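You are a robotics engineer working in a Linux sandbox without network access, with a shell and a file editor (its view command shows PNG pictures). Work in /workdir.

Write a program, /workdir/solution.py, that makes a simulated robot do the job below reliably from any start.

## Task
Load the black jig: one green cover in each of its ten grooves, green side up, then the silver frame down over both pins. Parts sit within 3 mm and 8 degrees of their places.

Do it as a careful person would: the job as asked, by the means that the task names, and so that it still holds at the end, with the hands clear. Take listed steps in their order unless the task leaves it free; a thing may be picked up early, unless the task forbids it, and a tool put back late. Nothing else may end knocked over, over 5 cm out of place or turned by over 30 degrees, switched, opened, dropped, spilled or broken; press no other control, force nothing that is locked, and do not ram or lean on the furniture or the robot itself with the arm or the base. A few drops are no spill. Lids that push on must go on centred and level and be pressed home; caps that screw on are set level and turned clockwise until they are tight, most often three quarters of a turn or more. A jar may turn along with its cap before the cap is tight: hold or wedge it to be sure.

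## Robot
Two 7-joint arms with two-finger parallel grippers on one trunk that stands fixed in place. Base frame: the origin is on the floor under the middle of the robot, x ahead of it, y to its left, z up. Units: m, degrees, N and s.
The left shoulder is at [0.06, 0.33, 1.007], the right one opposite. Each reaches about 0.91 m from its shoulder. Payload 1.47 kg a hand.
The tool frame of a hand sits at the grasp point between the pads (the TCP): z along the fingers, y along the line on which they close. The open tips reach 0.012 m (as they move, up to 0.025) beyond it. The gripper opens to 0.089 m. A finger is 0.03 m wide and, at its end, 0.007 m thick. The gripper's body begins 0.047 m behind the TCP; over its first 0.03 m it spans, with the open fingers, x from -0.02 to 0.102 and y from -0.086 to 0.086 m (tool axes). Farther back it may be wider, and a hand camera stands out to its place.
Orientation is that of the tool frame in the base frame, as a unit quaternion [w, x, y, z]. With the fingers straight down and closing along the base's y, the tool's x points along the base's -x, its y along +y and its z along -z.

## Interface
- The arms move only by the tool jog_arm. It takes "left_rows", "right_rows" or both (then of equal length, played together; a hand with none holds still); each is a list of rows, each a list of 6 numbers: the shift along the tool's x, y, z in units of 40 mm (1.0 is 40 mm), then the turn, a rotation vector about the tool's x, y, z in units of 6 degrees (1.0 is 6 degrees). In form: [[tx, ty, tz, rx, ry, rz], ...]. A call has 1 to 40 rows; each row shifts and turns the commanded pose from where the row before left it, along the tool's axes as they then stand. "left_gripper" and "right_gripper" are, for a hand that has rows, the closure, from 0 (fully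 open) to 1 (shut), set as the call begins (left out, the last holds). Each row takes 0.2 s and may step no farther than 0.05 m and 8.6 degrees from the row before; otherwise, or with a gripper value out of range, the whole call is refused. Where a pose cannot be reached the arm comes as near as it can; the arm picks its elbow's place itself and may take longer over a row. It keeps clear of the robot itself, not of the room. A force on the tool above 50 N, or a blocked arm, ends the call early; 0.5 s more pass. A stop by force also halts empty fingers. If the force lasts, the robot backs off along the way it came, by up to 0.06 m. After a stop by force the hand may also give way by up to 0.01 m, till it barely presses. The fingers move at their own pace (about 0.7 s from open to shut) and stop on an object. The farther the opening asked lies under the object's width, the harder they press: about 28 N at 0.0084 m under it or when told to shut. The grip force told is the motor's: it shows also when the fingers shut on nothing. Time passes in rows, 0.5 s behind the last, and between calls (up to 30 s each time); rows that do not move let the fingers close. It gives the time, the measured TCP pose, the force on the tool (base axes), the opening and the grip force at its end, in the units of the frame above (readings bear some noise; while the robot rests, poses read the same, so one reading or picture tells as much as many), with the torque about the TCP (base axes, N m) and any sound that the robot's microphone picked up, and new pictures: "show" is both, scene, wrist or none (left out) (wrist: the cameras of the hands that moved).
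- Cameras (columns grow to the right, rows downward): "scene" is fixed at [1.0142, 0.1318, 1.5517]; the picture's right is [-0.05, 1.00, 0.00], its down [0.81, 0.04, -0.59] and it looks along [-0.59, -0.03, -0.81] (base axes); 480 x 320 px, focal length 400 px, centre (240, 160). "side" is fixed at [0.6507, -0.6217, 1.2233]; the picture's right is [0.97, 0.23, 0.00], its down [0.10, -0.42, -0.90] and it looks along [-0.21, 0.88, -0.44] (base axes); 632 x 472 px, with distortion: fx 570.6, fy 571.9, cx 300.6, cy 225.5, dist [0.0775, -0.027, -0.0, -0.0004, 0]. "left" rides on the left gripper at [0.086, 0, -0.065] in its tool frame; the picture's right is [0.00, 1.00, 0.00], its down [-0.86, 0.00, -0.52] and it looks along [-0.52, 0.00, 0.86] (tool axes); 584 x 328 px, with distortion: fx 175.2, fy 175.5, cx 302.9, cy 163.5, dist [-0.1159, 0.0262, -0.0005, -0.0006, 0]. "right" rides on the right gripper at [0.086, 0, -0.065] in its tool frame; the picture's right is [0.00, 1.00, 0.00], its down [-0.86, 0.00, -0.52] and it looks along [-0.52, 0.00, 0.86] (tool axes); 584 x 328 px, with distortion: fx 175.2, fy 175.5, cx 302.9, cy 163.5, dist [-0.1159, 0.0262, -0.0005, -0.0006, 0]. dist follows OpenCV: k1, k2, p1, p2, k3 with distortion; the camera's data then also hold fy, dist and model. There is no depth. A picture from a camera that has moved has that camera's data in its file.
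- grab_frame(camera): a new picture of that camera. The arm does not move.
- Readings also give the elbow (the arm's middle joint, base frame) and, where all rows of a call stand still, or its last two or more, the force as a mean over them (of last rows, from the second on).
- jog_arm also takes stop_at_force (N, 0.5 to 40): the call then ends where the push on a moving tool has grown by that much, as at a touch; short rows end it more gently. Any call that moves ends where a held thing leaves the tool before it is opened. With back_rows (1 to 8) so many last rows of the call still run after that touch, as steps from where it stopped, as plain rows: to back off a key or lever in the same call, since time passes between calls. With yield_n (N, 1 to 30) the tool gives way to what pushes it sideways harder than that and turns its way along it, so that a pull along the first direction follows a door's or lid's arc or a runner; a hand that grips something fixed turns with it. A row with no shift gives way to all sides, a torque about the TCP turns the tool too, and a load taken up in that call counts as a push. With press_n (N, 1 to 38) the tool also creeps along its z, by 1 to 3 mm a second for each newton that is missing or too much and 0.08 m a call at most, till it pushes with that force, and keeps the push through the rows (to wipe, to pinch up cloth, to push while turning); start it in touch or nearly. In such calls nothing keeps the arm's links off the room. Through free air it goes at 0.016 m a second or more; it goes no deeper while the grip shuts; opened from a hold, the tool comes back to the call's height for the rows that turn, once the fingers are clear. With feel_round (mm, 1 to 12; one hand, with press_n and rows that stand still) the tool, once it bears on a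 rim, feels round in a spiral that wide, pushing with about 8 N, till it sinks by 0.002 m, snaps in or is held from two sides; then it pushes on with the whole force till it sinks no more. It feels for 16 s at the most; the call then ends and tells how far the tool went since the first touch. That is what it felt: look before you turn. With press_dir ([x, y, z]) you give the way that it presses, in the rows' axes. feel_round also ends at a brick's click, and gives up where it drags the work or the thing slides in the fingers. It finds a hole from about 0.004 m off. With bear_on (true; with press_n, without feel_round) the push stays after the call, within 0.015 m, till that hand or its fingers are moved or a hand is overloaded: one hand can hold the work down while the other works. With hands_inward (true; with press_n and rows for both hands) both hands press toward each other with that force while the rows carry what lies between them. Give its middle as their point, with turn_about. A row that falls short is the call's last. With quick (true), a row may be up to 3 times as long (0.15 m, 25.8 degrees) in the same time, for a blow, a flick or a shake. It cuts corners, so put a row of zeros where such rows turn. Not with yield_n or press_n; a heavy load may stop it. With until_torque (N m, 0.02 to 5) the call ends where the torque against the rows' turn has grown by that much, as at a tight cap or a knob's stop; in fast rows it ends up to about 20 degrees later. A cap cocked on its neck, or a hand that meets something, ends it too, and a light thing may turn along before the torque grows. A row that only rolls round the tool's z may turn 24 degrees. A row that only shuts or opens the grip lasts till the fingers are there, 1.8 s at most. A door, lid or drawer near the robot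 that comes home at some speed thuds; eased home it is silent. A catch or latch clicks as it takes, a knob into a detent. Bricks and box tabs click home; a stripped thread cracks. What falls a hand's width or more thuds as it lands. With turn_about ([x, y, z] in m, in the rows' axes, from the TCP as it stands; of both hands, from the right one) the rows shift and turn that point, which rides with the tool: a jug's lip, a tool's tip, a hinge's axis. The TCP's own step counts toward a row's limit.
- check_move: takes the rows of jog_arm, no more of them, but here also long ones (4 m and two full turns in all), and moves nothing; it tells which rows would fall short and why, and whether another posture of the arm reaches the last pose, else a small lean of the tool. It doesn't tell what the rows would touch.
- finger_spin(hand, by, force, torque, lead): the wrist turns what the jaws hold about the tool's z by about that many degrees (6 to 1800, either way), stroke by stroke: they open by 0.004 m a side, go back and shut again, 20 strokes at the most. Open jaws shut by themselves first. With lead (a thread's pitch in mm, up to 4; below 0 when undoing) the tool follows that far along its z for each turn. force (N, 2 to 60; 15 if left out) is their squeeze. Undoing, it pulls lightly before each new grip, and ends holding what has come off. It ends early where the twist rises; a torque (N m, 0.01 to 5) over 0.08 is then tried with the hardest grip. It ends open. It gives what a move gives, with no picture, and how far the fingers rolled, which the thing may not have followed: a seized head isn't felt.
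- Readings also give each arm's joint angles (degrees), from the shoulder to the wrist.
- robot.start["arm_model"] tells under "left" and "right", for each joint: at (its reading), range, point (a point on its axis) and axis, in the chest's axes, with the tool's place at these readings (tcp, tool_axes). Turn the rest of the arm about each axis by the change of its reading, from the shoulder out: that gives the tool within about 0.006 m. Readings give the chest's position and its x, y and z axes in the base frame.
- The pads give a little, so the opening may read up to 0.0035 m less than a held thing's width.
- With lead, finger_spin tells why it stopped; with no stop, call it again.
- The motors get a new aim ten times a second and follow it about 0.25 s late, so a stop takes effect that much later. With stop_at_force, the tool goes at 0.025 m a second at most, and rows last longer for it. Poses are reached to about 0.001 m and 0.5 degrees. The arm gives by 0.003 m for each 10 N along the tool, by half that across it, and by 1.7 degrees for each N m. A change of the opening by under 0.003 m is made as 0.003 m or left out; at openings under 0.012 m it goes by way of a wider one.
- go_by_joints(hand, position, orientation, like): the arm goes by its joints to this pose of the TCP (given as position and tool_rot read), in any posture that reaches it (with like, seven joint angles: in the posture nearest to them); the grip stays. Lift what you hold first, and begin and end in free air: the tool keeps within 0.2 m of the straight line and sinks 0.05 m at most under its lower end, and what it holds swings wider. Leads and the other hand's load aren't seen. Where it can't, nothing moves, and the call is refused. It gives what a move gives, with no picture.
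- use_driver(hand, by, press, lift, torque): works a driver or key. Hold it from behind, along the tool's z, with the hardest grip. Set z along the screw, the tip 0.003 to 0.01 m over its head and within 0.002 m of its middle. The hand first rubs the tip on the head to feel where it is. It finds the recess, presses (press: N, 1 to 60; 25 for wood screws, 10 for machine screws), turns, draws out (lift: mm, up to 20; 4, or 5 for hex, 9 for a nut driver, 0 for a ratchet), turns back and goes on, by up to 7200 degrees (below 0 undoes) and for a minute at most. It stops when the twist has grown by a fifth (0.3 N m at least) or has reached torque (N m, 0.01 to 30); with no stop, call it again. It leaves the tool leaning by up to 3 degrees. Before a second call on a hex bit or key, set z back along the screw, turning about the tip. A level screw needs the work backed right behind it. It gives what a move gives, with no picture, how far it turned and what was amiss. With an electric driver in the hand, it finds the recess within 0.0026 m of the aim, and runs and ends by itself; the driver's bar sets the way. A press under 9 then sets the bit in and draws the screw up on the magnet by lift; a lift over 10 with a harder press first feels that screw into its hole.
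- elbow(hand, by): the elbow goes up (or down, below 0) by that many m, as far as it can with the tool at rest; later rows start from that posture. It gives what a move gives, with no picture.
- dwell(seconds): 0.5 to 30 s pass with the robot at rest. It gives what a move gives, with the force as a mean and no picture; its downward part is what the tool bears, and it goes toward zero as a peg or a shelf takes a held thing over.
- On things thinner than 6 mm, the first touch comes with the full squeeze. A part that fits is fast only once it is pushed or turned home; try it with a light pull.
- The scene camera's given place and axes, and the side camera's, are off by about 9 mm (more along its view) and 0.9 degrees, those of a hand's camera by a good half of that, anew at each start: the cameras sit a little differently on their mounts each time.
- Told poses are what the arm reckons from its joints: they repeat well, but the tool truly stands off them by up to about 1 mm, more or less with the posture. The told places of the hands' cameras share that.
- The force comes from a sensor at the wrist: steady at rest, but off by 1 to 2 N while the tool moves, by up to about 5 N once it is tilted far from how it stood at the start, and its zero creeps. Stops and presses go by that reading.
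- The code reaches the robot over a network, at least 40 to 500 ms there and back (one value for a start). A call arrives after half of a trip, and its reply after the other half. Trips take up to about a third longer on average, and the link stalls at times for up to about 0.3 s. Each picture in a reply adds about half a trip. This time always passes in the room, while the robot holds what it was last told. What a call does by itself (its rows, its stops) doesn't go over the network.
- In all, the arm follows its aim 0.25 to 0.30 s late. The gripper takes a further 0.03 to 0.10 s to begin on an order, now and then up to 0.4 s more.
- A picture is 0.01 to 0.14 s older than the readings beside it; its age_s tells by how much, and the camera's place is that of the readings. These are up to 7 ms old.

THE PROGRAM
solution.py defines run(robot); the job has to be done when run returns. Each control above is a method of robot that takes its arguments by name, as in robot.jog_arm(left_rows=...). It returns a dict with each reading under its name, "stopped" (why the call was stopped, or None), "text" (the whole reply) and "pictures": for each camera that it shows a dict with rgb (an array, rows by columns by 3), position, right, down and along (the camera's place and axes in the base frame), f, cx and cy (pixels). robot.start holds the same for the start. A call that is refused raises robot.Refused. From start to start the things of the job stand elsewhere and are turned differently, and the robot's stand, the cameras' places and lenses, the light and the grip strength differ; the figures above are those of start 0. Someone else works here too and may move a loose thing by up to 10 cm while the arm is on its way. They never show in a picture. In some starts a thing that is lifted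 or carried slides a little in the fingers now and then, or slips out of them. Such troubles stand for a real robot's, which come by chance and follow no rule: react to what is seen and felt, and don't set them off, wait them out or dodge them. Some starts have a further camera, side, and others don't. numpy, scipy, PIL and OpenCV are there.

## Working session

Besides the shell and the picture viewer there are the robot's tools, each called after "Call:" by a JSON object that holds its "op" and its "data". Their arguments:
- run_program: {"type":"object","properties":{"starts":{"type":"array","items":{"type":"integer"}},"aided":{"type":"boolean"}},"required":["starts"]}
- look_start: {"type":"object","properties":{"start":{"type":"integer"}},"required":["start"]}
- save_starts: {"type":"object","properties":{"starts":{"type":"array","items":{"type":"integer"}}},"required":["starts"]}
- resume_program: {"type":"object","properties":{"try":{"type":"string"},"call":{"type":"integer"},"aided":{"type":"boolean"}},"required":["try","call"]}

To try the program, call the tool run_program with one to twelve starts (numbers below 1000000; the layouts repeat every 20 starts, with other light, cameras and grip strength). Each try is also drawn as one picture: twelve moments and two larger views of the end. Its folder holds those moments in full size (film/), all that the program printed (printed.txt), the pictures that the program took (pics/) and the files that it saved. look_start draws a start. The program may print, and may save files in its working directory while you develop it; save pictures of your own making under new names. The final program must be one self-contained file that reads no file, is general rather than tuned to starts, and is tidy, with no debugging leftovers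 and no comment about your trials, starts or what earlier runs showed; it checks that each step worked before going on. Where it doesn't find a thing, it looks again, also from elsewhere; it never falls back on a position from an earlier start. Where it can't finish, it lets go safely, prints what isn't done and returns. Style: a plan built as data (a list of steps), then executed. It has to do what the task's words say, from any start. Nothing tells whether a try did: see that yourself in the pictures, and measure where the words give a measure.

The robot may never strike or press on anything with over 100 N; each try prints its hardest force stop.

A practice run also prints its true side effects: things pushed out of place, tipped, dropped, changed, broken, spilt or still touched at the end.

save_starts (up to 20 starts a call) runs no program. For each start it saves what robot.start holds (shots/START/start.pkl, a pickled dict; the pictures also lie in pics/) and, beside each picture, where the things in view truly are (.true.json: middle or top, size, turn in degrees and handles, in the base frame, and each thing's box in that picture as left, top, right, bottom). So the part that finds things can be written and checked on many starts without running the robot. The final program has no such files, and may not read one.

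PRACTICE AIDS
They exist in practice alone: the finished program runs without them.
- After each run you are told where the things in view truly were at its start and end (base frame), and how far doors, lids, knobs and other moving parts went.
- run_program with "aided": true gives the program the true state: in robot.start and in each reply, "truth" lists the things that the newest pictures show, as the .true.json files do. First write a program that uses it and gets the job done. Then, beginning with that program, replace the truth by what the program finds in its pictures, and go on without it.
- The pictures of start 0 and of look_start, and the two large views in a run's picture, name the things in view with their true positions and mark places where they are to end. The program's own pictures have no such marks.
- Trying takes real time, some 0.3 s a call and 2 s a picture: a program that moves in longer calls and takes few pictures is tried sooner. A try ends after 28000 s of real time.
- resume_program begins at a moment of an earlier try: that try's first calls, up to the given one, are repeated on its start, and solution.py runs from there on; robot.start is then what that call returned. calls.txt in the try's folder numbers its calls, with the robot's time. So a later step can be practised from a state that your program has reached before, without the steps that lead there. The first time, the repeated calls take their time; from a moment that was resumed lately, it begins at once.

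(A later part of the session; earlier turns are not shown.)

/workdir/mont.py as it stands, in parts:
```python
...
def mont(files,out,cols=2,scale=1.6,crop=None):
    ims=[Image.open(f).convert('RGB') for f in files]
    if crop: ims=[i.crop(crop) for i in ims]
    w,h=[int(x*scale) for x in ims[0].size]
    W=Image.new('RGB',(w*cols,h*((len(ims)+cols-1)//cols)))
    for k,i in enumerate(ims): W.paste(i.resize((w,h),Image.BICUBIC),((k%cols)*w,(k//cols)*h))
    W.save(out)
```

```bash
cd /workdir; cat src/b_vision.py
```

```text
# ---------------------------------------------------------------- the parts' looks

def edge(start, end, spacing=2.5):
    """Samples (x, y, normal x, normal y) along an edge given in mm; the part lies to its left."""
    start, end = np.array(start, float), np.array(end, float)
    length = np.linalg.norm(end - start)
    count = max(2, round(length / spacing))
    along = (np.arange(count)[:, None] + 0.5) / count
    dx, dy = (end - start) / length
    return np.c_[(start + along * (end - start)) * MM, np.tile((dy, -dx), (count, 1))]


def arc(centre_x, radius, angles):
    """Samples on a circle about a point of the x axis, in mm; a negative radius makes a hole."""
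    normals = np.c_[np.cos(np.radians(angles)), np.sin(np.radians(angles))]
    return np.c_[((centre_x, 0) + abs(radius) * normals) * MM, np.sign(radius) * normals]


def mirrored(*quarter):
    return np.vstack([np.vstack(quarter) * (x, y, x, y) for x in (1, -1) for y in (1, -1)])


# outline: edge samples at the given height; contrast: the mix of red, green and blue that falls
# outward across them; slabs: half lengths and half widths that add to (+1) or cut (-1) its plan.
Shape = namedtuple("Shape", "name outline height contrast slabs")

JIG = Shape("jig",
            mirrored(edge((79, 36), (0, 36)), edge((84, 24), (84, 32)),
                     edge((96, 18), (88, 18)), edge((98, 0), (98, 16), 1.5)),
            JIG_TOP - BENCH, (1.0, -0.6, 0.0), ((84, 36, 1), (98, 18, 1)))
FRAME = Shape("frame",
              mirrored(edge((96, 28), (0, 28)), edge((98, 0), (98, 26)), edge((0, 16), (76, 16)),
                       edge((78, 14), (78, 0)), arc(88, -3.7, range(15, 180, 30))),
              FRAME_HEIGHT, (0.8, -0.6, 0.4), ((98, 28, 1), (78, 16, -1)))
COVER = Shape("cover",
              mirrored(edge((24, 6.3), (0, 6.3)), arc(24.4, 6.2, (22, 36, 50, 70))),
              3.5 * MM, (0.0, 1.0, -1.0), ((31, 6.5, 1),))


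def bench_coloured(rgb):
    red, green, blue = np.moveaxis(rgb + 4.0, -1, 0)
    return np.clip((0.82 - red / green) / 0.2, 0, 1) * (1 - cover_coloured(rgb))


def cover_coloured(rgb):
    red, green, blue = np.moveaxis(rgb + 4.0, -1, 0)
    return (np.clip((0.66 - blue / green) / 0.16, 0, 1) * np.clip((0.85 - red / green) / 0.15, 0, 1)
            * np.clip((red / green - 0.12) / 0.08, 0, 1) * (green > 30))


# ---------------------------------------------------------------- pictures

class Lens:
    """A hand camera: its lens and its pose in the tool frame."""

    def __init__(self, picture, tool):
        self.focal = np.array([picture["f"], picture.get("fy", picture["f"])])
        self.centre = np.array([picture["cx"], picture["cy"]])
        self.distortion = picture.get("dist", (0, 0, 0, 0, 0))
        axes = np.array([picture["right"], picture["down"], picture["along"]]).T
        camera = rigid(picture["position"], Rotation.from_matrix(axes).as_rotvec(degrees=True))
        self.mount = inverse(tool) @ camera

    def project(self, points):
        """Pixels of points given in the tool frame."""
        local = moved(inverse(self.mount), points)
        depth = np.maximum(local[..., 2], np.hypot(local[..., 0], local[..., 1]) / 3 + 1e-6)
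        x, y = local[..., 0] / depth, local[..., 1] / depth
        k1, k2, p1, p2, k3 = self.distortion
        r2 = x * x + y * y
        scale = 1 + r2 * (k1 + r2 * (k2 + r2 * k3))
        bent = np.stack([x * scale + 2 * p1 * x * y + p2 * (r2 + 2 * x * x),
                         y * scale + p1 * (r2 + 2 * y * y) + 2 * p2 * x * y], -1)
        return self.centre + self.focal * bent


class View:
    """One picture of a hand camera, with the tool pose that it was taken from."""

    def __init__(self, rgb, lens, tool, opening):
        self.rgb = np.asarray(rgb, np.float32)
        self.lens, self.tool, self.opening = lens, tool, opening
        self.hidden = np.zeros(self.rgb.shape[:2], np.uint8)
        self.hide_gripper()

    @property
    def eye(self):
        return (self.tool @ self.lens.mount)[:3, 3]

    def hide(self, corners, hidden=None):
        """Mark what a convex body (corners in the tool frame) hides."""
        outline = np.array([a + (b - a) * t for a, b in itertools.combinations(corners, 2)
                            for t in np.linspace(0, 1, 5)])
        hull = cv2.convexHull(np.round(self.lens.project(outline)).astype(np.int32))
        cv2.fillConvexPoly(self.hidden if hidden is None else hidden, hull, 1)

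    def hide_gripper(self):
        inner, tip = self.opening / 2 / MM, tip_reach(self.opening) / MM
        pad = box((-16, 16), (inner - 0.5, inner + 9), (tip + 1, tip - 12))
        finger = box((-16, 16), (inner - 0.5, inner + 14), (tip - 12, tip - 42))
        links = np.vstack([box((-18, 18), (inner + 2, inner + 26), (tip - 40, tip - 62)),
                           box((-18, 18), (inner / 2 + 6, inner / 2 + 52), (-66,))])
        for side in (1, -1):
            for body in (pad, finger, links):
                self.hide(body * (MM, side * MM, MM))
        self.hide(box((-20, 34), (-48, 48), (-52, -70)) * MM)

    def hide_held(self, shape, pose):
        """Mark what a part in the hand hides."""
        half_length, half_width, _ = shape.slabs[0]
        extent = box((-half_length - 3, half_length + 3), (-half_width - 2, half_width + 2),
                     (0, shape.height / MM + 1))
        self.hide(moved(inverse(self.tool) @ pose, extent * MM))

    def project(self, points):
        return self.lens.project(moved(inverse(self.tool), points))

    def shows(self, points, pixels, slant=68):
        """Which points are in the picture, not hidden and not seen too flat."""
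        rows, columns = self.hidden.shape
        u, v = np.moveaxis(np.round(pixels).astype(int), -1, 0)
        inside = (u > 2) & (u < columns - 3) & (v > 2) & (v < rows - 3)
        free = self.hidden[np.clip(v, 0, rows - 1), np.clip(u, 0, columns - 1)] == 0
        sight = self.eye - points
        steep = np.hypot(sight[..., 0], sight[..., 1]) < np.tan(np.radians(slant)) * sight[..., 2]
        return inside & free & steep

    def sample(self, pixels, picture=None):
        pixels = pixels.astype(np.float32)
        return cv2.remap(self.rgb if picture is None else picture, pixels[..., 0], pixels[..., 1],
                         cv2.INTER_CUBIC, borderMode=cv2.BORDER_REPLICATE).clip(
                             0 if picture is None else -1e3, 1e3)


class Plan:
    """Pictures laid onto a level plane: rows run along the plane's y, columns along its x."""

    def __init__(self, views, origin, half_x, half_y, cell):
        self.origin, self.cell = origin, cell
        self.xs = np.arange(-half_x, half_x + cell / 2, cell)
        self.ys = np.arange(-half_y, half_y + cell / 2, cell)
        grid = np.stack(np.broadcast_arrays(self.xs, self.ys[:, None], 0.0), -1)
        points = moved(origin, grid)
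        self.rgb = np.zeros(grid.shape, np.float32)
        self.bench = np.zeros(grid.shape[:2], np.float32)
        nearest = np.full(grid.shape[:2], np.inf)
        for view in views:
            pixels = view.project(points)
            shown, rgb = view.shows(points, pixels, 62), view.sample(pixels)
            self.bench = np.maximum(self.bench, shown * bench_coloured(rgb))
            distance = np.where(shown, np.linalg.norm(points - view.eye, axis=-1), np.inf)
            self.rgb[distance < nearest] = rgb[distance < nearest]
            nearest = np.minimum(nearest, distance)
        self.seen = np.isfinite(nearest)
        self.cover = cover_coloured(self.rgb) * self.seen

    def pose_at(self, column, row, yaw, z):
        x, y = self.xs[0] + column * self.cell, self.ys[0] + row * self.cell
        return at_height(self.origin @ level(x, y, 0, yaw), z)

    def cells_of(self, points):
        local = moved(inverse(self.origin), points)
        return (local[..., :2] - (self.xs[0], self.ys[0])) / self.cell

    def footprint(self, shape, pose, margin=0.0):
        grid = np.stack(np.broadcast_arrays(self.xs, self.ys[:, None], 0.0), -1)
        x, y, _ = np.moveaxis(moved(inverse(pose) @ self.origin, grid), -1, 0)
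        return slab_mask(shape, x, y, margin)


def slab_mask(shape, x, y, margin=0.0):
    mask = np.zeros(np.broadcast(x, y).shape, bool)
    for half_length, half_width, sign in shape.slabs:
        grown = sign * margin
        mask[(abs(x) <= half_length * MM + grown) & (abs(y) <= half_width * MM + grown)] = sign > 0
    return mask


def matches(plan, shape, filled, yaws, count, z):
    """The best places for a shape on a plan; filled is high where the shape could lie."""
    signal = ((2 * filled - 1) * plan.seen).astype(np.float32)
    rim = min(12, shape.slabs[0][1]) * MM
    reach = round((shape.slabs[-1][0] if shape is JIG else shape.slabs[0][0]) * MM / plan.cell
                  + 2 * rim / plan.cell)
    steps = np.arange(-reach, reach + 1) * plan.cell
    best, best_yaw = np.full(signal.shape, -np.inf), np.zeros(signal.shape)
    for yaw in yaws:
        cos, sin = np.cos(np.radians(yaw)), np.sin(np.radians(yaw))
        x, y = cos * steps + sin * steps[:, None], cos * steps[:, None] - sin * steps
        inside = slab_mask(shape, x, y)
        around = slab_mask(shape, x, y, rim) & ~inside
        ends = around & (abs(x) > 0.8 * shape.slabs[0][0] * MM)
        kernel = inside / inside.sum() - 0.7 * around / around.sum() - 0.3 * ends / ends.sum()
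        score = cv2.filter2D(signal, -1, kernel.astype(np.float32), borderType=cv2.BORDER_CONSTANT)
        best_yaw[score > best] = yaw
        best = np.maximum(best, score)
    found = []
    for _ in range(count):
        row, column = np.unravel_index(np.argmax(best), best.shape)
        found.append((best[row, column] / 2, plan.pose_at(column, row, best_yaw[row, column], z)))
        cv2.circle(best, (int(column), int(row)), round(0.02 / plan.cell), -np.inf, -1)
    return found


# ---------------------------------------------------------------- fitting outlines

# Outline points of a part, the pixels where their edges were found, and the edges' normals.
Edges = namedtuple("Edges", "view points pixels normals looked_for")

# How far a fit may go from its guess: shifts in mm and turns in degrees, in the part's axes.
LYING = (30, 30, 0.01, 0.01, 0.01, 20)
LYING_ANY_HEIGHT = (30, 30, 10, 0.01, 0.01, 20)
ANYHOW = (10, 10, 5, 6, 6, 6)


def find_edges(view, shape, pose, radius):
    """Look for the outline of a part within so many pixels of where its pose puts it."""
    count = len(shape.outline)
    points = np.c_[shape.outline[:, :2], np.full(count, shape.height)]
    tangents = np.c_[-shape.outline[:, 3], shape.outline[:, 2], np.zeros(count)]
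    world = moved(pose, points)
    pixels = view.project(world)
    run = view.project(moved(pose, points + 0.1 * MM * tangents)) - pixels
    normals = np.c_[-run[:, 1], run[:, 0]] / (np.linalg.norm(run, axis=1, keepdims=True) + 1e-12)
    shown = view.shows(world, pixels)
    if not shown.any():
        return Edges(view, points[shown], pixels[shown], normals[shown], 0)
    points, pixels, normals = points[shown], pixels[shown], normals[shown]
    steps = np.arange(-radius - 1, radius + 1.01, 0.25)
    profile = view.sample(pixels[:, None] + steps[:, None] * normals[:, None]) @ shape.contrast
    fall, steps = profile[:, :-6] - profile[:, 6:], steps[3:-3]
    peak = np.argmax(fall * np.exp(-0.5 * (steps / radius) ** 2), axis=1)
    index = np.clip(peak, 1, len(steps) - 2)
    before, top, after = (fall[np.arange(len(peak)), index + k] for k in (-1, 0, 1))
    offset = steps[index] + 0.125 * (before - after) / np.minimum(before - 2 * top + after, -1e-6)
    good = (top > 7) & (top >= before) & (top >= after)
    found = pixels + offset[:, None] * normals
    return Edges(view, points[good], found[good], normals[good], len(points))


def edge_errors(edges, pose):
    """Misfits in pixels, and their slopes for a twist of the part and one of the camera."""
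    view = edges.view
    world = moved(pose, edges.points)
    pixels = view.project(world)
    errors = np.sum((pixels - edges.pixels) * edges.normals, axis=1)
    slopes = np.stack([np.sum((view.project(world + axis * 1e-5) - pixels) * edges.normals, axis=1)
                       for axis in np.eye(3)], axis=1) / 1e-5

    def twist_slopes(frame):
        local = slopes @ frame[:3, :3]
        return np.c_[local * MM, np.radians(np.cross(moved(inverse(frame), world), local))]

    return errors, twist_slopes(pose), -twist_slopes(view.tool @ view.lens.mount)


def twisted(pose, twist):
    return pose @ rigid(twist[:3] * MM, twist[3:])


def twist_between(first, second):
    step = inverse(first) @ second
    return np.r_[step[:3, 3] / MM, Rotation.from_matrix(step[:3, :3]).as_rotvec(degrees=True)]


def robust_step(errors, slopes, so_far, freedom, scale):
    """One step of least squares that gives little weight to stray edges."""
    weights = 1 / (1 + (errors / scale) ** 2)
    stiffness = 1 / np.square(freedom)
    return -np.linalg.solve(slopes.T @ (weights[:, None] * slopes) + np.diag(stiffness),
                            slopes.T @ (weights * errors) + stiffness * so_far)


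def support_of(sightings, pose):
    """The share of the visible outline that has an edge right where the pose puts it."""
    hits = sum(np.sum(abs(edge_errors(edges, pose)[0]) < 0.8) for edges in sightings)
    return hits / max(1, sum(edges.looked_for for edges in sightings))


Fit = namedtuple("Fit", "pose support shown")


def fit(views, shape, guess, freedom=LYING, radius=6):
    """The pose near a guess at which a part's outline lies on the edges in the pictures."""
    pose = guess
    for reach in [r for r in (14, 10, 7) if r < radius] + [radius, 4, 3, 2, 2]:
        sightings = [find_edges(view, shape, pose, min(reach, radius)) for view in views]
        for _ in range(3):
            terms = [edge_errors(edges, pose) for edges in sightings]
            errors, slopes = (np.concatenate([term[k] for term in terms]) for k in (0, 1))
            pose = twisted(pose, robust_step(errors, slopes, twist_between(guess, pose), freedom,
                                             0.25 * min(reach, radius)))
    shown = max(edges.looked_for for edges in sightings) / len(shape.outline)
    return Fit(pose, support_of(sightings, pose), shown)


def is_sure(found, support=0.55, shown=0.3):
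    return found is not None and found.support >= support and found.shown >= shown


def search(views, shape, around, half_size, cell=2 * MM, yaws=range(0, 180, 3), z=BENCH):
    """Find the jig or the frame anywhere near a place. Returns a Fit, or None."""
    plan = Plan(views, at_height(around, z + shape.height), *half_size, cell)
    best = None
    for score, guess in matches(plan, shape, 1 - plan.bench, yaws, 4, z):
        if score < 0.3:
            break
        for view in sorted(views, key=lambda view: np.linalg.norm(view.eye - guess[:3, 3])):
            found = fit([view], shape, guess, LYING_ANY_HEIGHT)
            plausible = abs(found.pose[2, 3] - z) < 16 * MM and is_sure(found, 0.6, 0.6)
            if plausible and (best is None or found.support * found.shown > best.support * best.shown):
                best = found
    return best


def calibrate_mount(lens, tracks):
    """Solve for the camera's pose on the tool from parts seen from several sides.

    tracks holds (shape, [(view, pose fitted in that view alone), ...]) for each part.
    Returns the parts' poses and the worst support that one of the views gives them.
    """
    told = lens.mount
    sightings = [[find_edges(view, shape, pose, 2) for view, pose in seen] for shape, seen in tracks]
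    guesses = [at_height(seen[0][1], BENCH) for _, seen in tracks]
    poses = list(guesses)
    freedom = np.r_[(8, 8, 8, 1, 1, 1), np.tile(LYING, len(tracks))]
    for scale in (8, 4, 2, 1, 0.5, 0.5, 0.5):
        errors, slopes = [], []
        for number, group in enumerate(sightings):
            for edges in group:
                error, by_part, by_camera = edge_errors(edges, poses[number])
                row = np.zeros((len(error), len(freedom)))
                row[:, :6], row[:, 6 * number + 6:6 * number + 12] = by_camera, by_part
                errors.append(error)
                slopes.append(row)
        so_far = np.concatenate([twist_between(*pair) for pair in zip([told] + guesses, [lens.mount] + poses)])
        steps = robust_step(np.concatenate(errors), np.vstack(slopes), so_far, freedom, scale).reshape(-1, 6)
        lens.mount = twisted(lens.mount, steps[0])
        poses = [twisted(pose, step) for pose, step in zip(poses, steps[1:])]
    misfit = max(np.median(abs(edge_errors(edges, pose)[0]))
                 for group, pose in zip(sightings, poses) for edges in group)
    return poses, misfit
```

```bash
cd /workdir; cat lib0.py; cat body.py; cat t_vis.py; cat mont.py
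```

```text
import numpy as np, pickle, os
from scipy.spatial.transform import Rotation as Rot
def rot_of(q): return Rot.from_quat([q[1],q[2],q[3],q[0]]).as_matrix()
def down(yaw, lean=0.0):
    "tool x points along yaw; lean tips the fingers toward tool x"
    return Rot.from_euler('z',yaw,degrees=True).as_matrix()@np.diag([1.,-1,-1])@Rot.from_euler('y',lean,degrees=True).as_matrix()
class Arm:
    def __init__(s,robot,hand):
        s.r=robot; s.h=hand; s.last=robot.start; s.sync(); s.log=[]; s.verbose=False
    def meas(s): return np.array(s.last[s.h+'_position']), rot_of(s.last[s.h+'_tool_rot'])
    def sync(s): s.p,s.R=s.meas()
    def rows(s,p,R,step=0.035,turn=7):
        rv=Rot.from_matrix(s.R.T@R).as_rotvec()
        n=int(max(1,np.ceil(np.linalg.norm(p-s.p)/step),np.ceil(np.degrees(np.linalg.norm(rv))/turn)))
        out=[];Rk=s.R
        for k in range(n):
            out.append(list(Rk.T@(p-s.p)/n/0.04)+list(np.degrees(rv)/n/6)); Rk=Rk@Rot.from_rotvec(rv/n).as_matrix()
        return out
    def go(s,p=None,R=None,step=0.035,grip=None,hold=0,**kw):
        p=s.p if p is None else np.array(p,float); R=s.R if R is None else R
        rows=s.rows(p,R,step)+[[0]*6]*hold
        a={s.h+'_rows':[[float(x) for x in r] for r in rows]}
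        if grip is not None: a[s.h+'_gripper']=float(grip)
        s.last=s.r.jog_arm(**a,**kw); s.p,s.R=p,R
        mp,mR=s.meas()
        if s.verbose: print(s.h,'t',s.last['time_s'],'go',np.round(p,4),'err mm',np.round((mp-p)*1e3,2),'deg',np.round(np.degrees(Rot.from_matrix(mR@R.T).as_rotvec()),2),'F',s.last[s.h+'_ft_force'],'w',s.last[s.h+'_gripper_width'],s.last[s.h+'_grasp_force'],s.last[s.h+'_joint angles'],s.last['stopped'])
        if s.last['stopped'] or np.linalg.norm(mp-p)>0.004: s.sync()
        return s.last
    def pic(s,tag='',cam=None):
        cam=cam or s.h
        r=s.r.grab_frame(camera=cam)
        s.log.append(dict(tag=tag,hand=s.h,cam=cam,pic=r['pictures'][cam],p=s.meas()[0],R=s.meas()[1],cp=s.p,cR=s.R,w=s.last[s.h+'_gripper_width'],q=s.last[s.h+'_joint angles'],truth=r.get('truth')))
        return r
def tr(r,name,near):
    ts=[t for t in r['truth'] if name in t['name']]
    if not ts: return None
    t=min(ts,key=lambda t:np.linalg.norm(np.array(t['centre'][:2])-near[:2])); return t['centre'],t['yaw'],t['tilt'],t['foot_top_z']
def run(robot):
    things=robot.start['truth']
    cov=[t for t in things if t['name']=='green cover']
    L=Arm(robot,'left'); R=Arm(robot,'right')
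    R.go([0.33,-0.50,1.05],down(-180-60))
    L.go([0.55,0.15,0.95],down(200)); L.go([0.55,0.15,0.9],down(330))
    def at(c,yaw,lean,z,ahead=-0.006,tip=0.0255):
        Rr=down(yaw,lean); a=np.radians(yaw)
        u=np.array([np.cos(a),np.sin(a),0])
        return np.array([c[0],c[1],z])+ahead*u-Rr@[-0.015,0,tip],Rr
    def touch(A,x,y,lean,g,yaw=0):
        A.go(*at((x,y),yaw,lean,0.81,0),grip=g,hold=3); A.go(*at((x,y),yaw,lean,0.767,0),hold=2)
        A.go(*at((x,y),yaw,lean,0.744,0),step=0.001,stop_at_force=2.5)
        p,Rm=A.meas(); print('TOUCH',A.h,x,y,lean,A.last[A.h+'_gripper_width'],round((p+Rm@[-0.015,0,0.0255])[2],4),A.last[A.h+'_ft_force'])
        A.go(*at((x,y),yaw,lean,0.81,0))
    for x,y in ((0.5,0.28),(0.70,0.28),(0.59,0.0),(0.60,-0.1),(0.715,-0.04)): touch(L,x,y,12,0.85)
    for g in (0.74,0.5,0.37,0.2,0): touch(L,0.6,0.28,12,g)
    for k in range(10):
        lean=12; ah=0.010 if k in(0,9) else -0.006
        c=np.array(cov[k]['centre']); yaw=cov[k]['yaw']
        L.go(*at(c,yaw,lean,0.805,ah),grip=0.73,hold=2); L.pic('above')
        L.go(*at(c,yaw,lean,0.7722,ah),step=0.015,hold=2)
        L.go(grip=0.9,hold=4)
        L.go(*at(c,yaw,lean,0.803,ah),step=0.015)
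        g=np.array([0.65,0.08+(4.5-k)*0.0148])
        L.go(*at(g,0,lean,0.803,ah),hold=2); L.pic('high')
        L.go(*at(g,0,lean,0.779,ah),step=0.012,hold=2); r=L.pic('over'); w=L.last['left_gripper_width']
        L.go(grip=0.8,hold=4)
        L.go(*at(g,0,lean,0.805,ah),hold=2); r=L.pic('after'); print(k,w,'want',g,'placed',tr(r,'green',g),tr(r,'jig',g)[:2])
    L.go([0.61,0.08,0.82],down(0,20),grip=0,hold=2); L.pic('loaded')
    L.go([0.40,0.48,1.0],down(20))
    R.go([0.55,-0.22,0.95],down(90))
    f=np.array([0.674,-0.18]); j=np.array([0.65,0.08])
    R.go(*at(f,120,0,0.81,-0.015,0.0215),grip=0.19,hold=3); R.pic('fabove')
    R.go(*at(f,120,0,0.762,-0.015,0.0215),step=0.015,hold=2)
    R.go(grip=1,hold=5); print(R.last['right_gripper_width'],R.last['right_grasp_force'],R.last['right_mean force'])
    R.go(*at(f,120,0,0.805,-0.015,0.0215),step=0.015,hold=4); r=R.pic('fheld'); print(R.last['right_gripper_width'],R.last['right_mean force'],tr(r,'frame',f))
    R.go(*at(j,90,0,0.801,-0.015,0.0215),hold=3); r=R.pic('fover'); print(tr(r,'frame',f),R.last['right_joint angles']); R.pic('s','side')
    R.go(*at(j,90,0,0.770,-0.015,0.0215),step=0.001,stop_at_force=4); r=R.pic('fdown'); print(tr(r,'frame',f),tr(r,'jig',f))
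    R.go(grip=0.25,hold=4)
    R.go(*at(j,90,0,0.82,-0.015,0.0215),hold=2); r=R.pic('fafter'); print(tr(r,'frame',f),tr(r,'jig',f))
    R.go([0.61,0.08,0.82],down(0,20),grip=0,hold=2); R.pic('final')
    # end grip: right end
    e=j+[0,-0.088]
    R.go(*at(e,0,20,0.82,-0.008),grip=0.66,hold=3); R.pic('eabove')
    R.go(*at(e,0,20,0.7797,-0.008),step=0.002,stop_at_force=4,hold=2)
    R.go(grip=1,hold=5); print(R.last['right_gripper_width'],R.last['right_grasp_force'],R.last['right_mean force'])
    R.go(*at(e,0,20,0.812,-0.008),step=0.003,hold=3); r=R.pic('eheld'); print(tr(r,'frame',f),tr(r,'jig',f),R.last['right_mean force'],R.last['right_moment']); R.pic('s','side')
    R.go(*at(e+[0,-0.25],0,20,0.812,-0.008),hold=10); r=R.pic('eheld'); print(tr(r,'frame',f))
    R.go(*at(e,0,20,0.812,-0.008),hold=20); r=R.pic('eheld'); print(tr(r,'frame',f))
    pickle.dump(L.log+R.log,open('log.pkl','wb'))
exec(open('src/a_geometry.py').read()+open('src/b_vision.py').read())
import pickle,json,time,sys
from PIL import Image
def tool_of(d,h):
    q=d[h+'_tool_rot']; T=np.eye(4); T[:3,:3]=Rotation.from_quat([q[1],q[2],q[3],q[0]]).as_matrix(); T[:3,3]=d[h+'_position']; return T
if __name__=='__main__':
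  for s in range(20):
    d=pickle.load(open(f'shots/{s}/start.pkl','rb'))
    tr={t['name']:t for c in d['pictures'] for t in json.load(open(f'shots/{s}/pics/000_{c}.true.json'))['things']}
    vs=[View(d['pictures'][h]['rgb'],Lens(d['pictures'][h],tool_of(d,h)),tool_of(d,h),0.0888) for h in('left','right')]
    out=f'{s}'
    for sh,n in((JIG,'black grooved jig'),(FRAME,'hold-down frame')):
        t0=time.time(); f=search(vs,sh,level(0.66,0.03,0,0),(0.3,0.52))
        out+=f' | {sh.name} '+('None' if f is None else f"{np.round((f.pose[:3,3]-[*tr[n]['centre'][:2],BENCH])*1e3)} {wrapped(heading(f.pose)-tr[n]['yaw'],180):.1f} s{f.support:.2f} v{f.shown:.2f} {time.time()-t0:.1f}s")
    print(out)
import sys
from PIL import Image
def mont(files,out,cols=2,scale=1.6,crop=None):
    ims=[Image.open(f).convert('RGB') for f in files]
    if crop: ims=[i.crop(crop) for i in ims]
    w,h=[int(x*scale) for x in ims[0].size]
    W=Image.new('RGB',(w*cols,h*((len(ims)+cols-1)//cols)))
    for k,i in enumerate(ims): W.paste(i.resize((w,h),Image.BICUBIC),((k%cols)*w,(k//cols)*h))
    W.save(out)
```

View /workdir/start0/pics/000_scene.png

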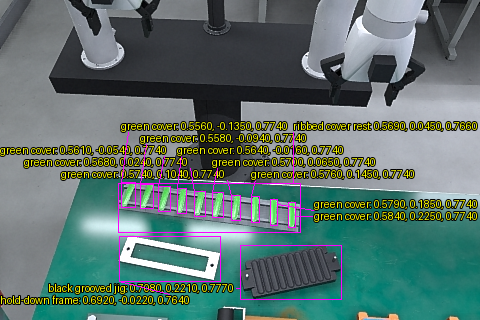

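```bash
cd /workdir; python -c "
from mont import mont
mont([f'shots/{s}/pics/000_scene.png' for s in range(20)],'m_scene.png',cols=4,scale=1.0)
mont([f'shots/{s}/pics/000_{h}.png' for s in (0,3,14,18) for h in ('left','right')],'m_hand.png',cols=2,scale=1.3)
"; cat summ.py; python summ.py | head -50
```

```text
import json,glob,pickle,numpy as np
for s in range(20):
    d=pickle.load(open(f'shots/{s}/start.pkl','rb'))
    al={}
    for c in d['pictures']:
        t=json.load(open(f'shots/{s}/pics/000_{c}.true.json'))['things']
        for x in t:
            al[(x['name'],tuple(x.get('centre',x.get('top',[0]))))]=x
    t=list(al.values())
    print(s, len(d['pictures']), d['left_position'], d['right_position'], d['pictures']['left']['f'],d['pictures']['right']['f'])
    g=[x for x in t if x['name']=='green cover']
    for x in t:
        if x['name'] in('black grooved jig','hold-down frame','ribbed cover rest'): print('   ',x['name'],x['centre'],x['size'],x['yaw'],x['foot_top_z'])
        elif s in (2,5) and 'cover' not in x['name']: print('      ',{k:v for k,v in x.items() if k!='box'})
    print('    covers',len(g),g[0]['size'],[int(x['yaw']) for x in g], max(x['tilt'] for x in g))
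0 4 [0.4673, 0.3276, 1.0211] [0.3722, -0.1216, 1.0765] 175.2 175.2
    black grooved jig [0.708, 0.221, 0.777] [0.196, 0.072, 0.035] -75.0 [0.76, 0.795]
    hold-down frame [0.692, -0.022, 0.764] [0.196, 0.056, 0.008] 82.0 [0.76, 0.768]
    ribbed cover rest [0.569, 0.045, 0.766] [0.396, 0.068, 0.012] -95.0 [0.76, 0.772]
    covers 10 [0.062, 0.013, 0.005] [-4, -2, -2, -5, -7, -5, -2, -5, -6, -7] 0
1 4 [0.4128, 0.2104, 1.0652] [0.4408, -0.1411, 1.045] 175.2 175.2
    black grooved jig [0.62, 0.224, 0.777] [0.196, 0.072, 0.035] 177.0 [0.76, 0.795]
    hold-down frame [0.722, -0.165, 0.764] [0.196, 0.056, 0.008] -63.0 [0.76, 0.768]
    ribbed cover rest [0.579, -0.041, 0.766] [0.396, 0.068, 0.012] -94.0 [0.76, 0.772]
    covers 10 [0.062, 0.013, 0.005] [-3, -1, -1, -3, -6, -3, -1, -4, -5, -6] 0
2 4 [0.3556, 0.164, 1.1078] [0.4344, -0.1614, 1.0622] 175.2 175.2
    black grooved jig [0.65, 0.08, 0.777] [0.196, 0.072, 0.035] -90.0 [0.76, 0.795]
    hold-down frame [0.674, -0.18, 0.764] [0.196, 0.056, 0.008] -60.0 [0.76, 0.768]
    ribbed cover rest [0.525, -0.01, 0.766] [0.396, 0.068, 0.012] -85.0 [0.76, 0.772]
       {'name': 'press lever', 'centre': [0.859, -0.17, 1.078], 'handles': [[0.835, -0.17, 1.167]], 'moves': 'turns', 'axis': [0.0, -1.0, 0.0], 'pivot': [0.9, -0.17, 0.925], 'now': -0.0, 'shut_open': [0.0, 80.0]}
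    covers 10 [0.062, 0.013, 0.005] [5, 7, 7, 5, 3, 5, 8, 5, 3, 3] 0
3 4 [0.4997, 0.3295, 1.0428] [0.4579, -0.0668, 1.0007] 175.2 175.2
    black grooved jig [0.75, 0.23, 0.777] [0.196, 0.072, 0.035] -90.0 [0.76, 0.795]
    hold-down frame [0.766, -0.036, 0.764] [0.196, 0.056, 0.008] 95.0 [0.76, 0.768]
    ribbed cover rest [0.649, 0.14, 0.766] [0.396, 0.068, 0.012] -86.0 [0.76, 0.772]
    covers 10 [0.062, 0.013, 0.005] [5, 7, 7, 4, 2, 4, 7, 4, 3, 2] 0
4 4 [0.4142, 0.2069, 1.0563] [0.4318, -0.1671, 1.0251] 175.2 175.2
    black grooved jig [0.65, 0.08, 0.777] [0.196, 0.072, 0.035] -90.0 [0.76, 0.795]
    hold-down frame [0.676, -0.148, 0.764] [0.196, 0.056, 0.008] -115.0 [0.76, 0.768]
    ribbed cover rest [0.555, -0.064, 0.766] [0.396, 0.068, 0.012] -91.0 [0.76, 0.772]
    covers 10 [0.062, 0.013, 0.005] [-1, 1, 1, -1, -3, -1, 2, -1, -3, -3] 0
5 4 [0.4355, 0.1573, 1.0029] [0.4269, -0.179, 1.0662] 175.2 175.2
    black grooved jig [0.678, 0.104, 0.777] [0.196, 0.072, 0.035] -91.0 [0.76, 0.795]
    hold-down frame [0.703, -0.158, 0.764] [0.196, 0.056, 0.008] 86.0 [0.76, 0.768]
    ribbed cover rest [0.573, -0.07, 0.766] [0.396, 0.068, 0.012] -91.0 [0.76, 0.772]
       {'name': 'hand roller', 'centre': [0.76, 0.062, 0.772], 'size': [0.135, 0.046, 0.024], 'yaw': -90.0, 'tilt': 0, 'foot_top_z': [0.76, 0.785]}
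    covers 10 [0.062, 0.013, 0.005] [-1, 1, 2, -1, -3, -1, 2, -1, -3, -3] 0
6 4 [0.3739, 0.2729, 1.072] [0.3815, -0.0889, 1.0708] 175.2 175.2
    black grooved jig [0.75, 0.18, 0.777] [0.196, 0.072, 0.035] -90.0 [0.76, 0.795]
    hold-down frame [0.745, -0.042, 0.764] [0.196, 0.056, 0.008] -110.0 [0.76, 0.768]
    ribbed cover rest [0.621, 0.1, 0.766] [0.396, 0.068, 0.012] -92.0 [0.76, 0.772]
    covers 10 [0.062, 0.013, 0.005] [-2, 0, 0, -2, -5, -2, 0, -3, -4, -5] 0
7 4 [0.4316, 0.1675, 1.0081] [0.4243, -0.2697, 1.1081] 175.2 175.2
    black grooved jig [0.65, 0.03, 0.777] [0.196, 0.072, 0.035] -90.0 [0.76, 0.795]
    hold-down frame [0.696, -0.224, 0.764] [0.196, 0.056, 0.008] -80.0 [0.76, 0.768]
    ribbed cover rest [0.537, -0.106, 0.766] [0.396, 0.068, 0.012] -86.0 [0.76, 0.772]
    covers 10 [0.062, 0.013, 0.005] [5, 7, 7, 4, 2, 4, 7, 4, 2, 2] 0
8 4 [0.4814, 0.4546, 1.0254] [0.3846, -0.0748, 1.0908] 175.2 175.2
    black grooved jig [0.6, 0.23, 0.777] [0.196, 0.072, 0.035] -90.0 [0.76, 0.795]
    hold-down frame [0.597, 0.016, 0.764] [0.196, 0.056, 0.008] -90.0 [0.76, 0.768]
    covers 10 [0.062, 0.013, 0.005] [-1, 1, 1, -2, -4, -2, 1, -2, -3, -4] 0
9 4 [0.4106, 0.3369, 1.0945] [0.389, -0.0496, 1.0512] 175.2 175.2
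    black grooved jig [0.627, 0.216, 0.777] [0.196, 0.072, 0.035] -95.0 [0.76, 0.795]
    hold-down frame [0.643, -0.049, 0.764] [0.196, 0.056, 0.008] 71.0 [0.76, 0.768]
    ribbed cover rest [0.5, 0.215, 0.766] [0.396, 0.068, 0.012] -98.0 [0.76, 0.772]
```

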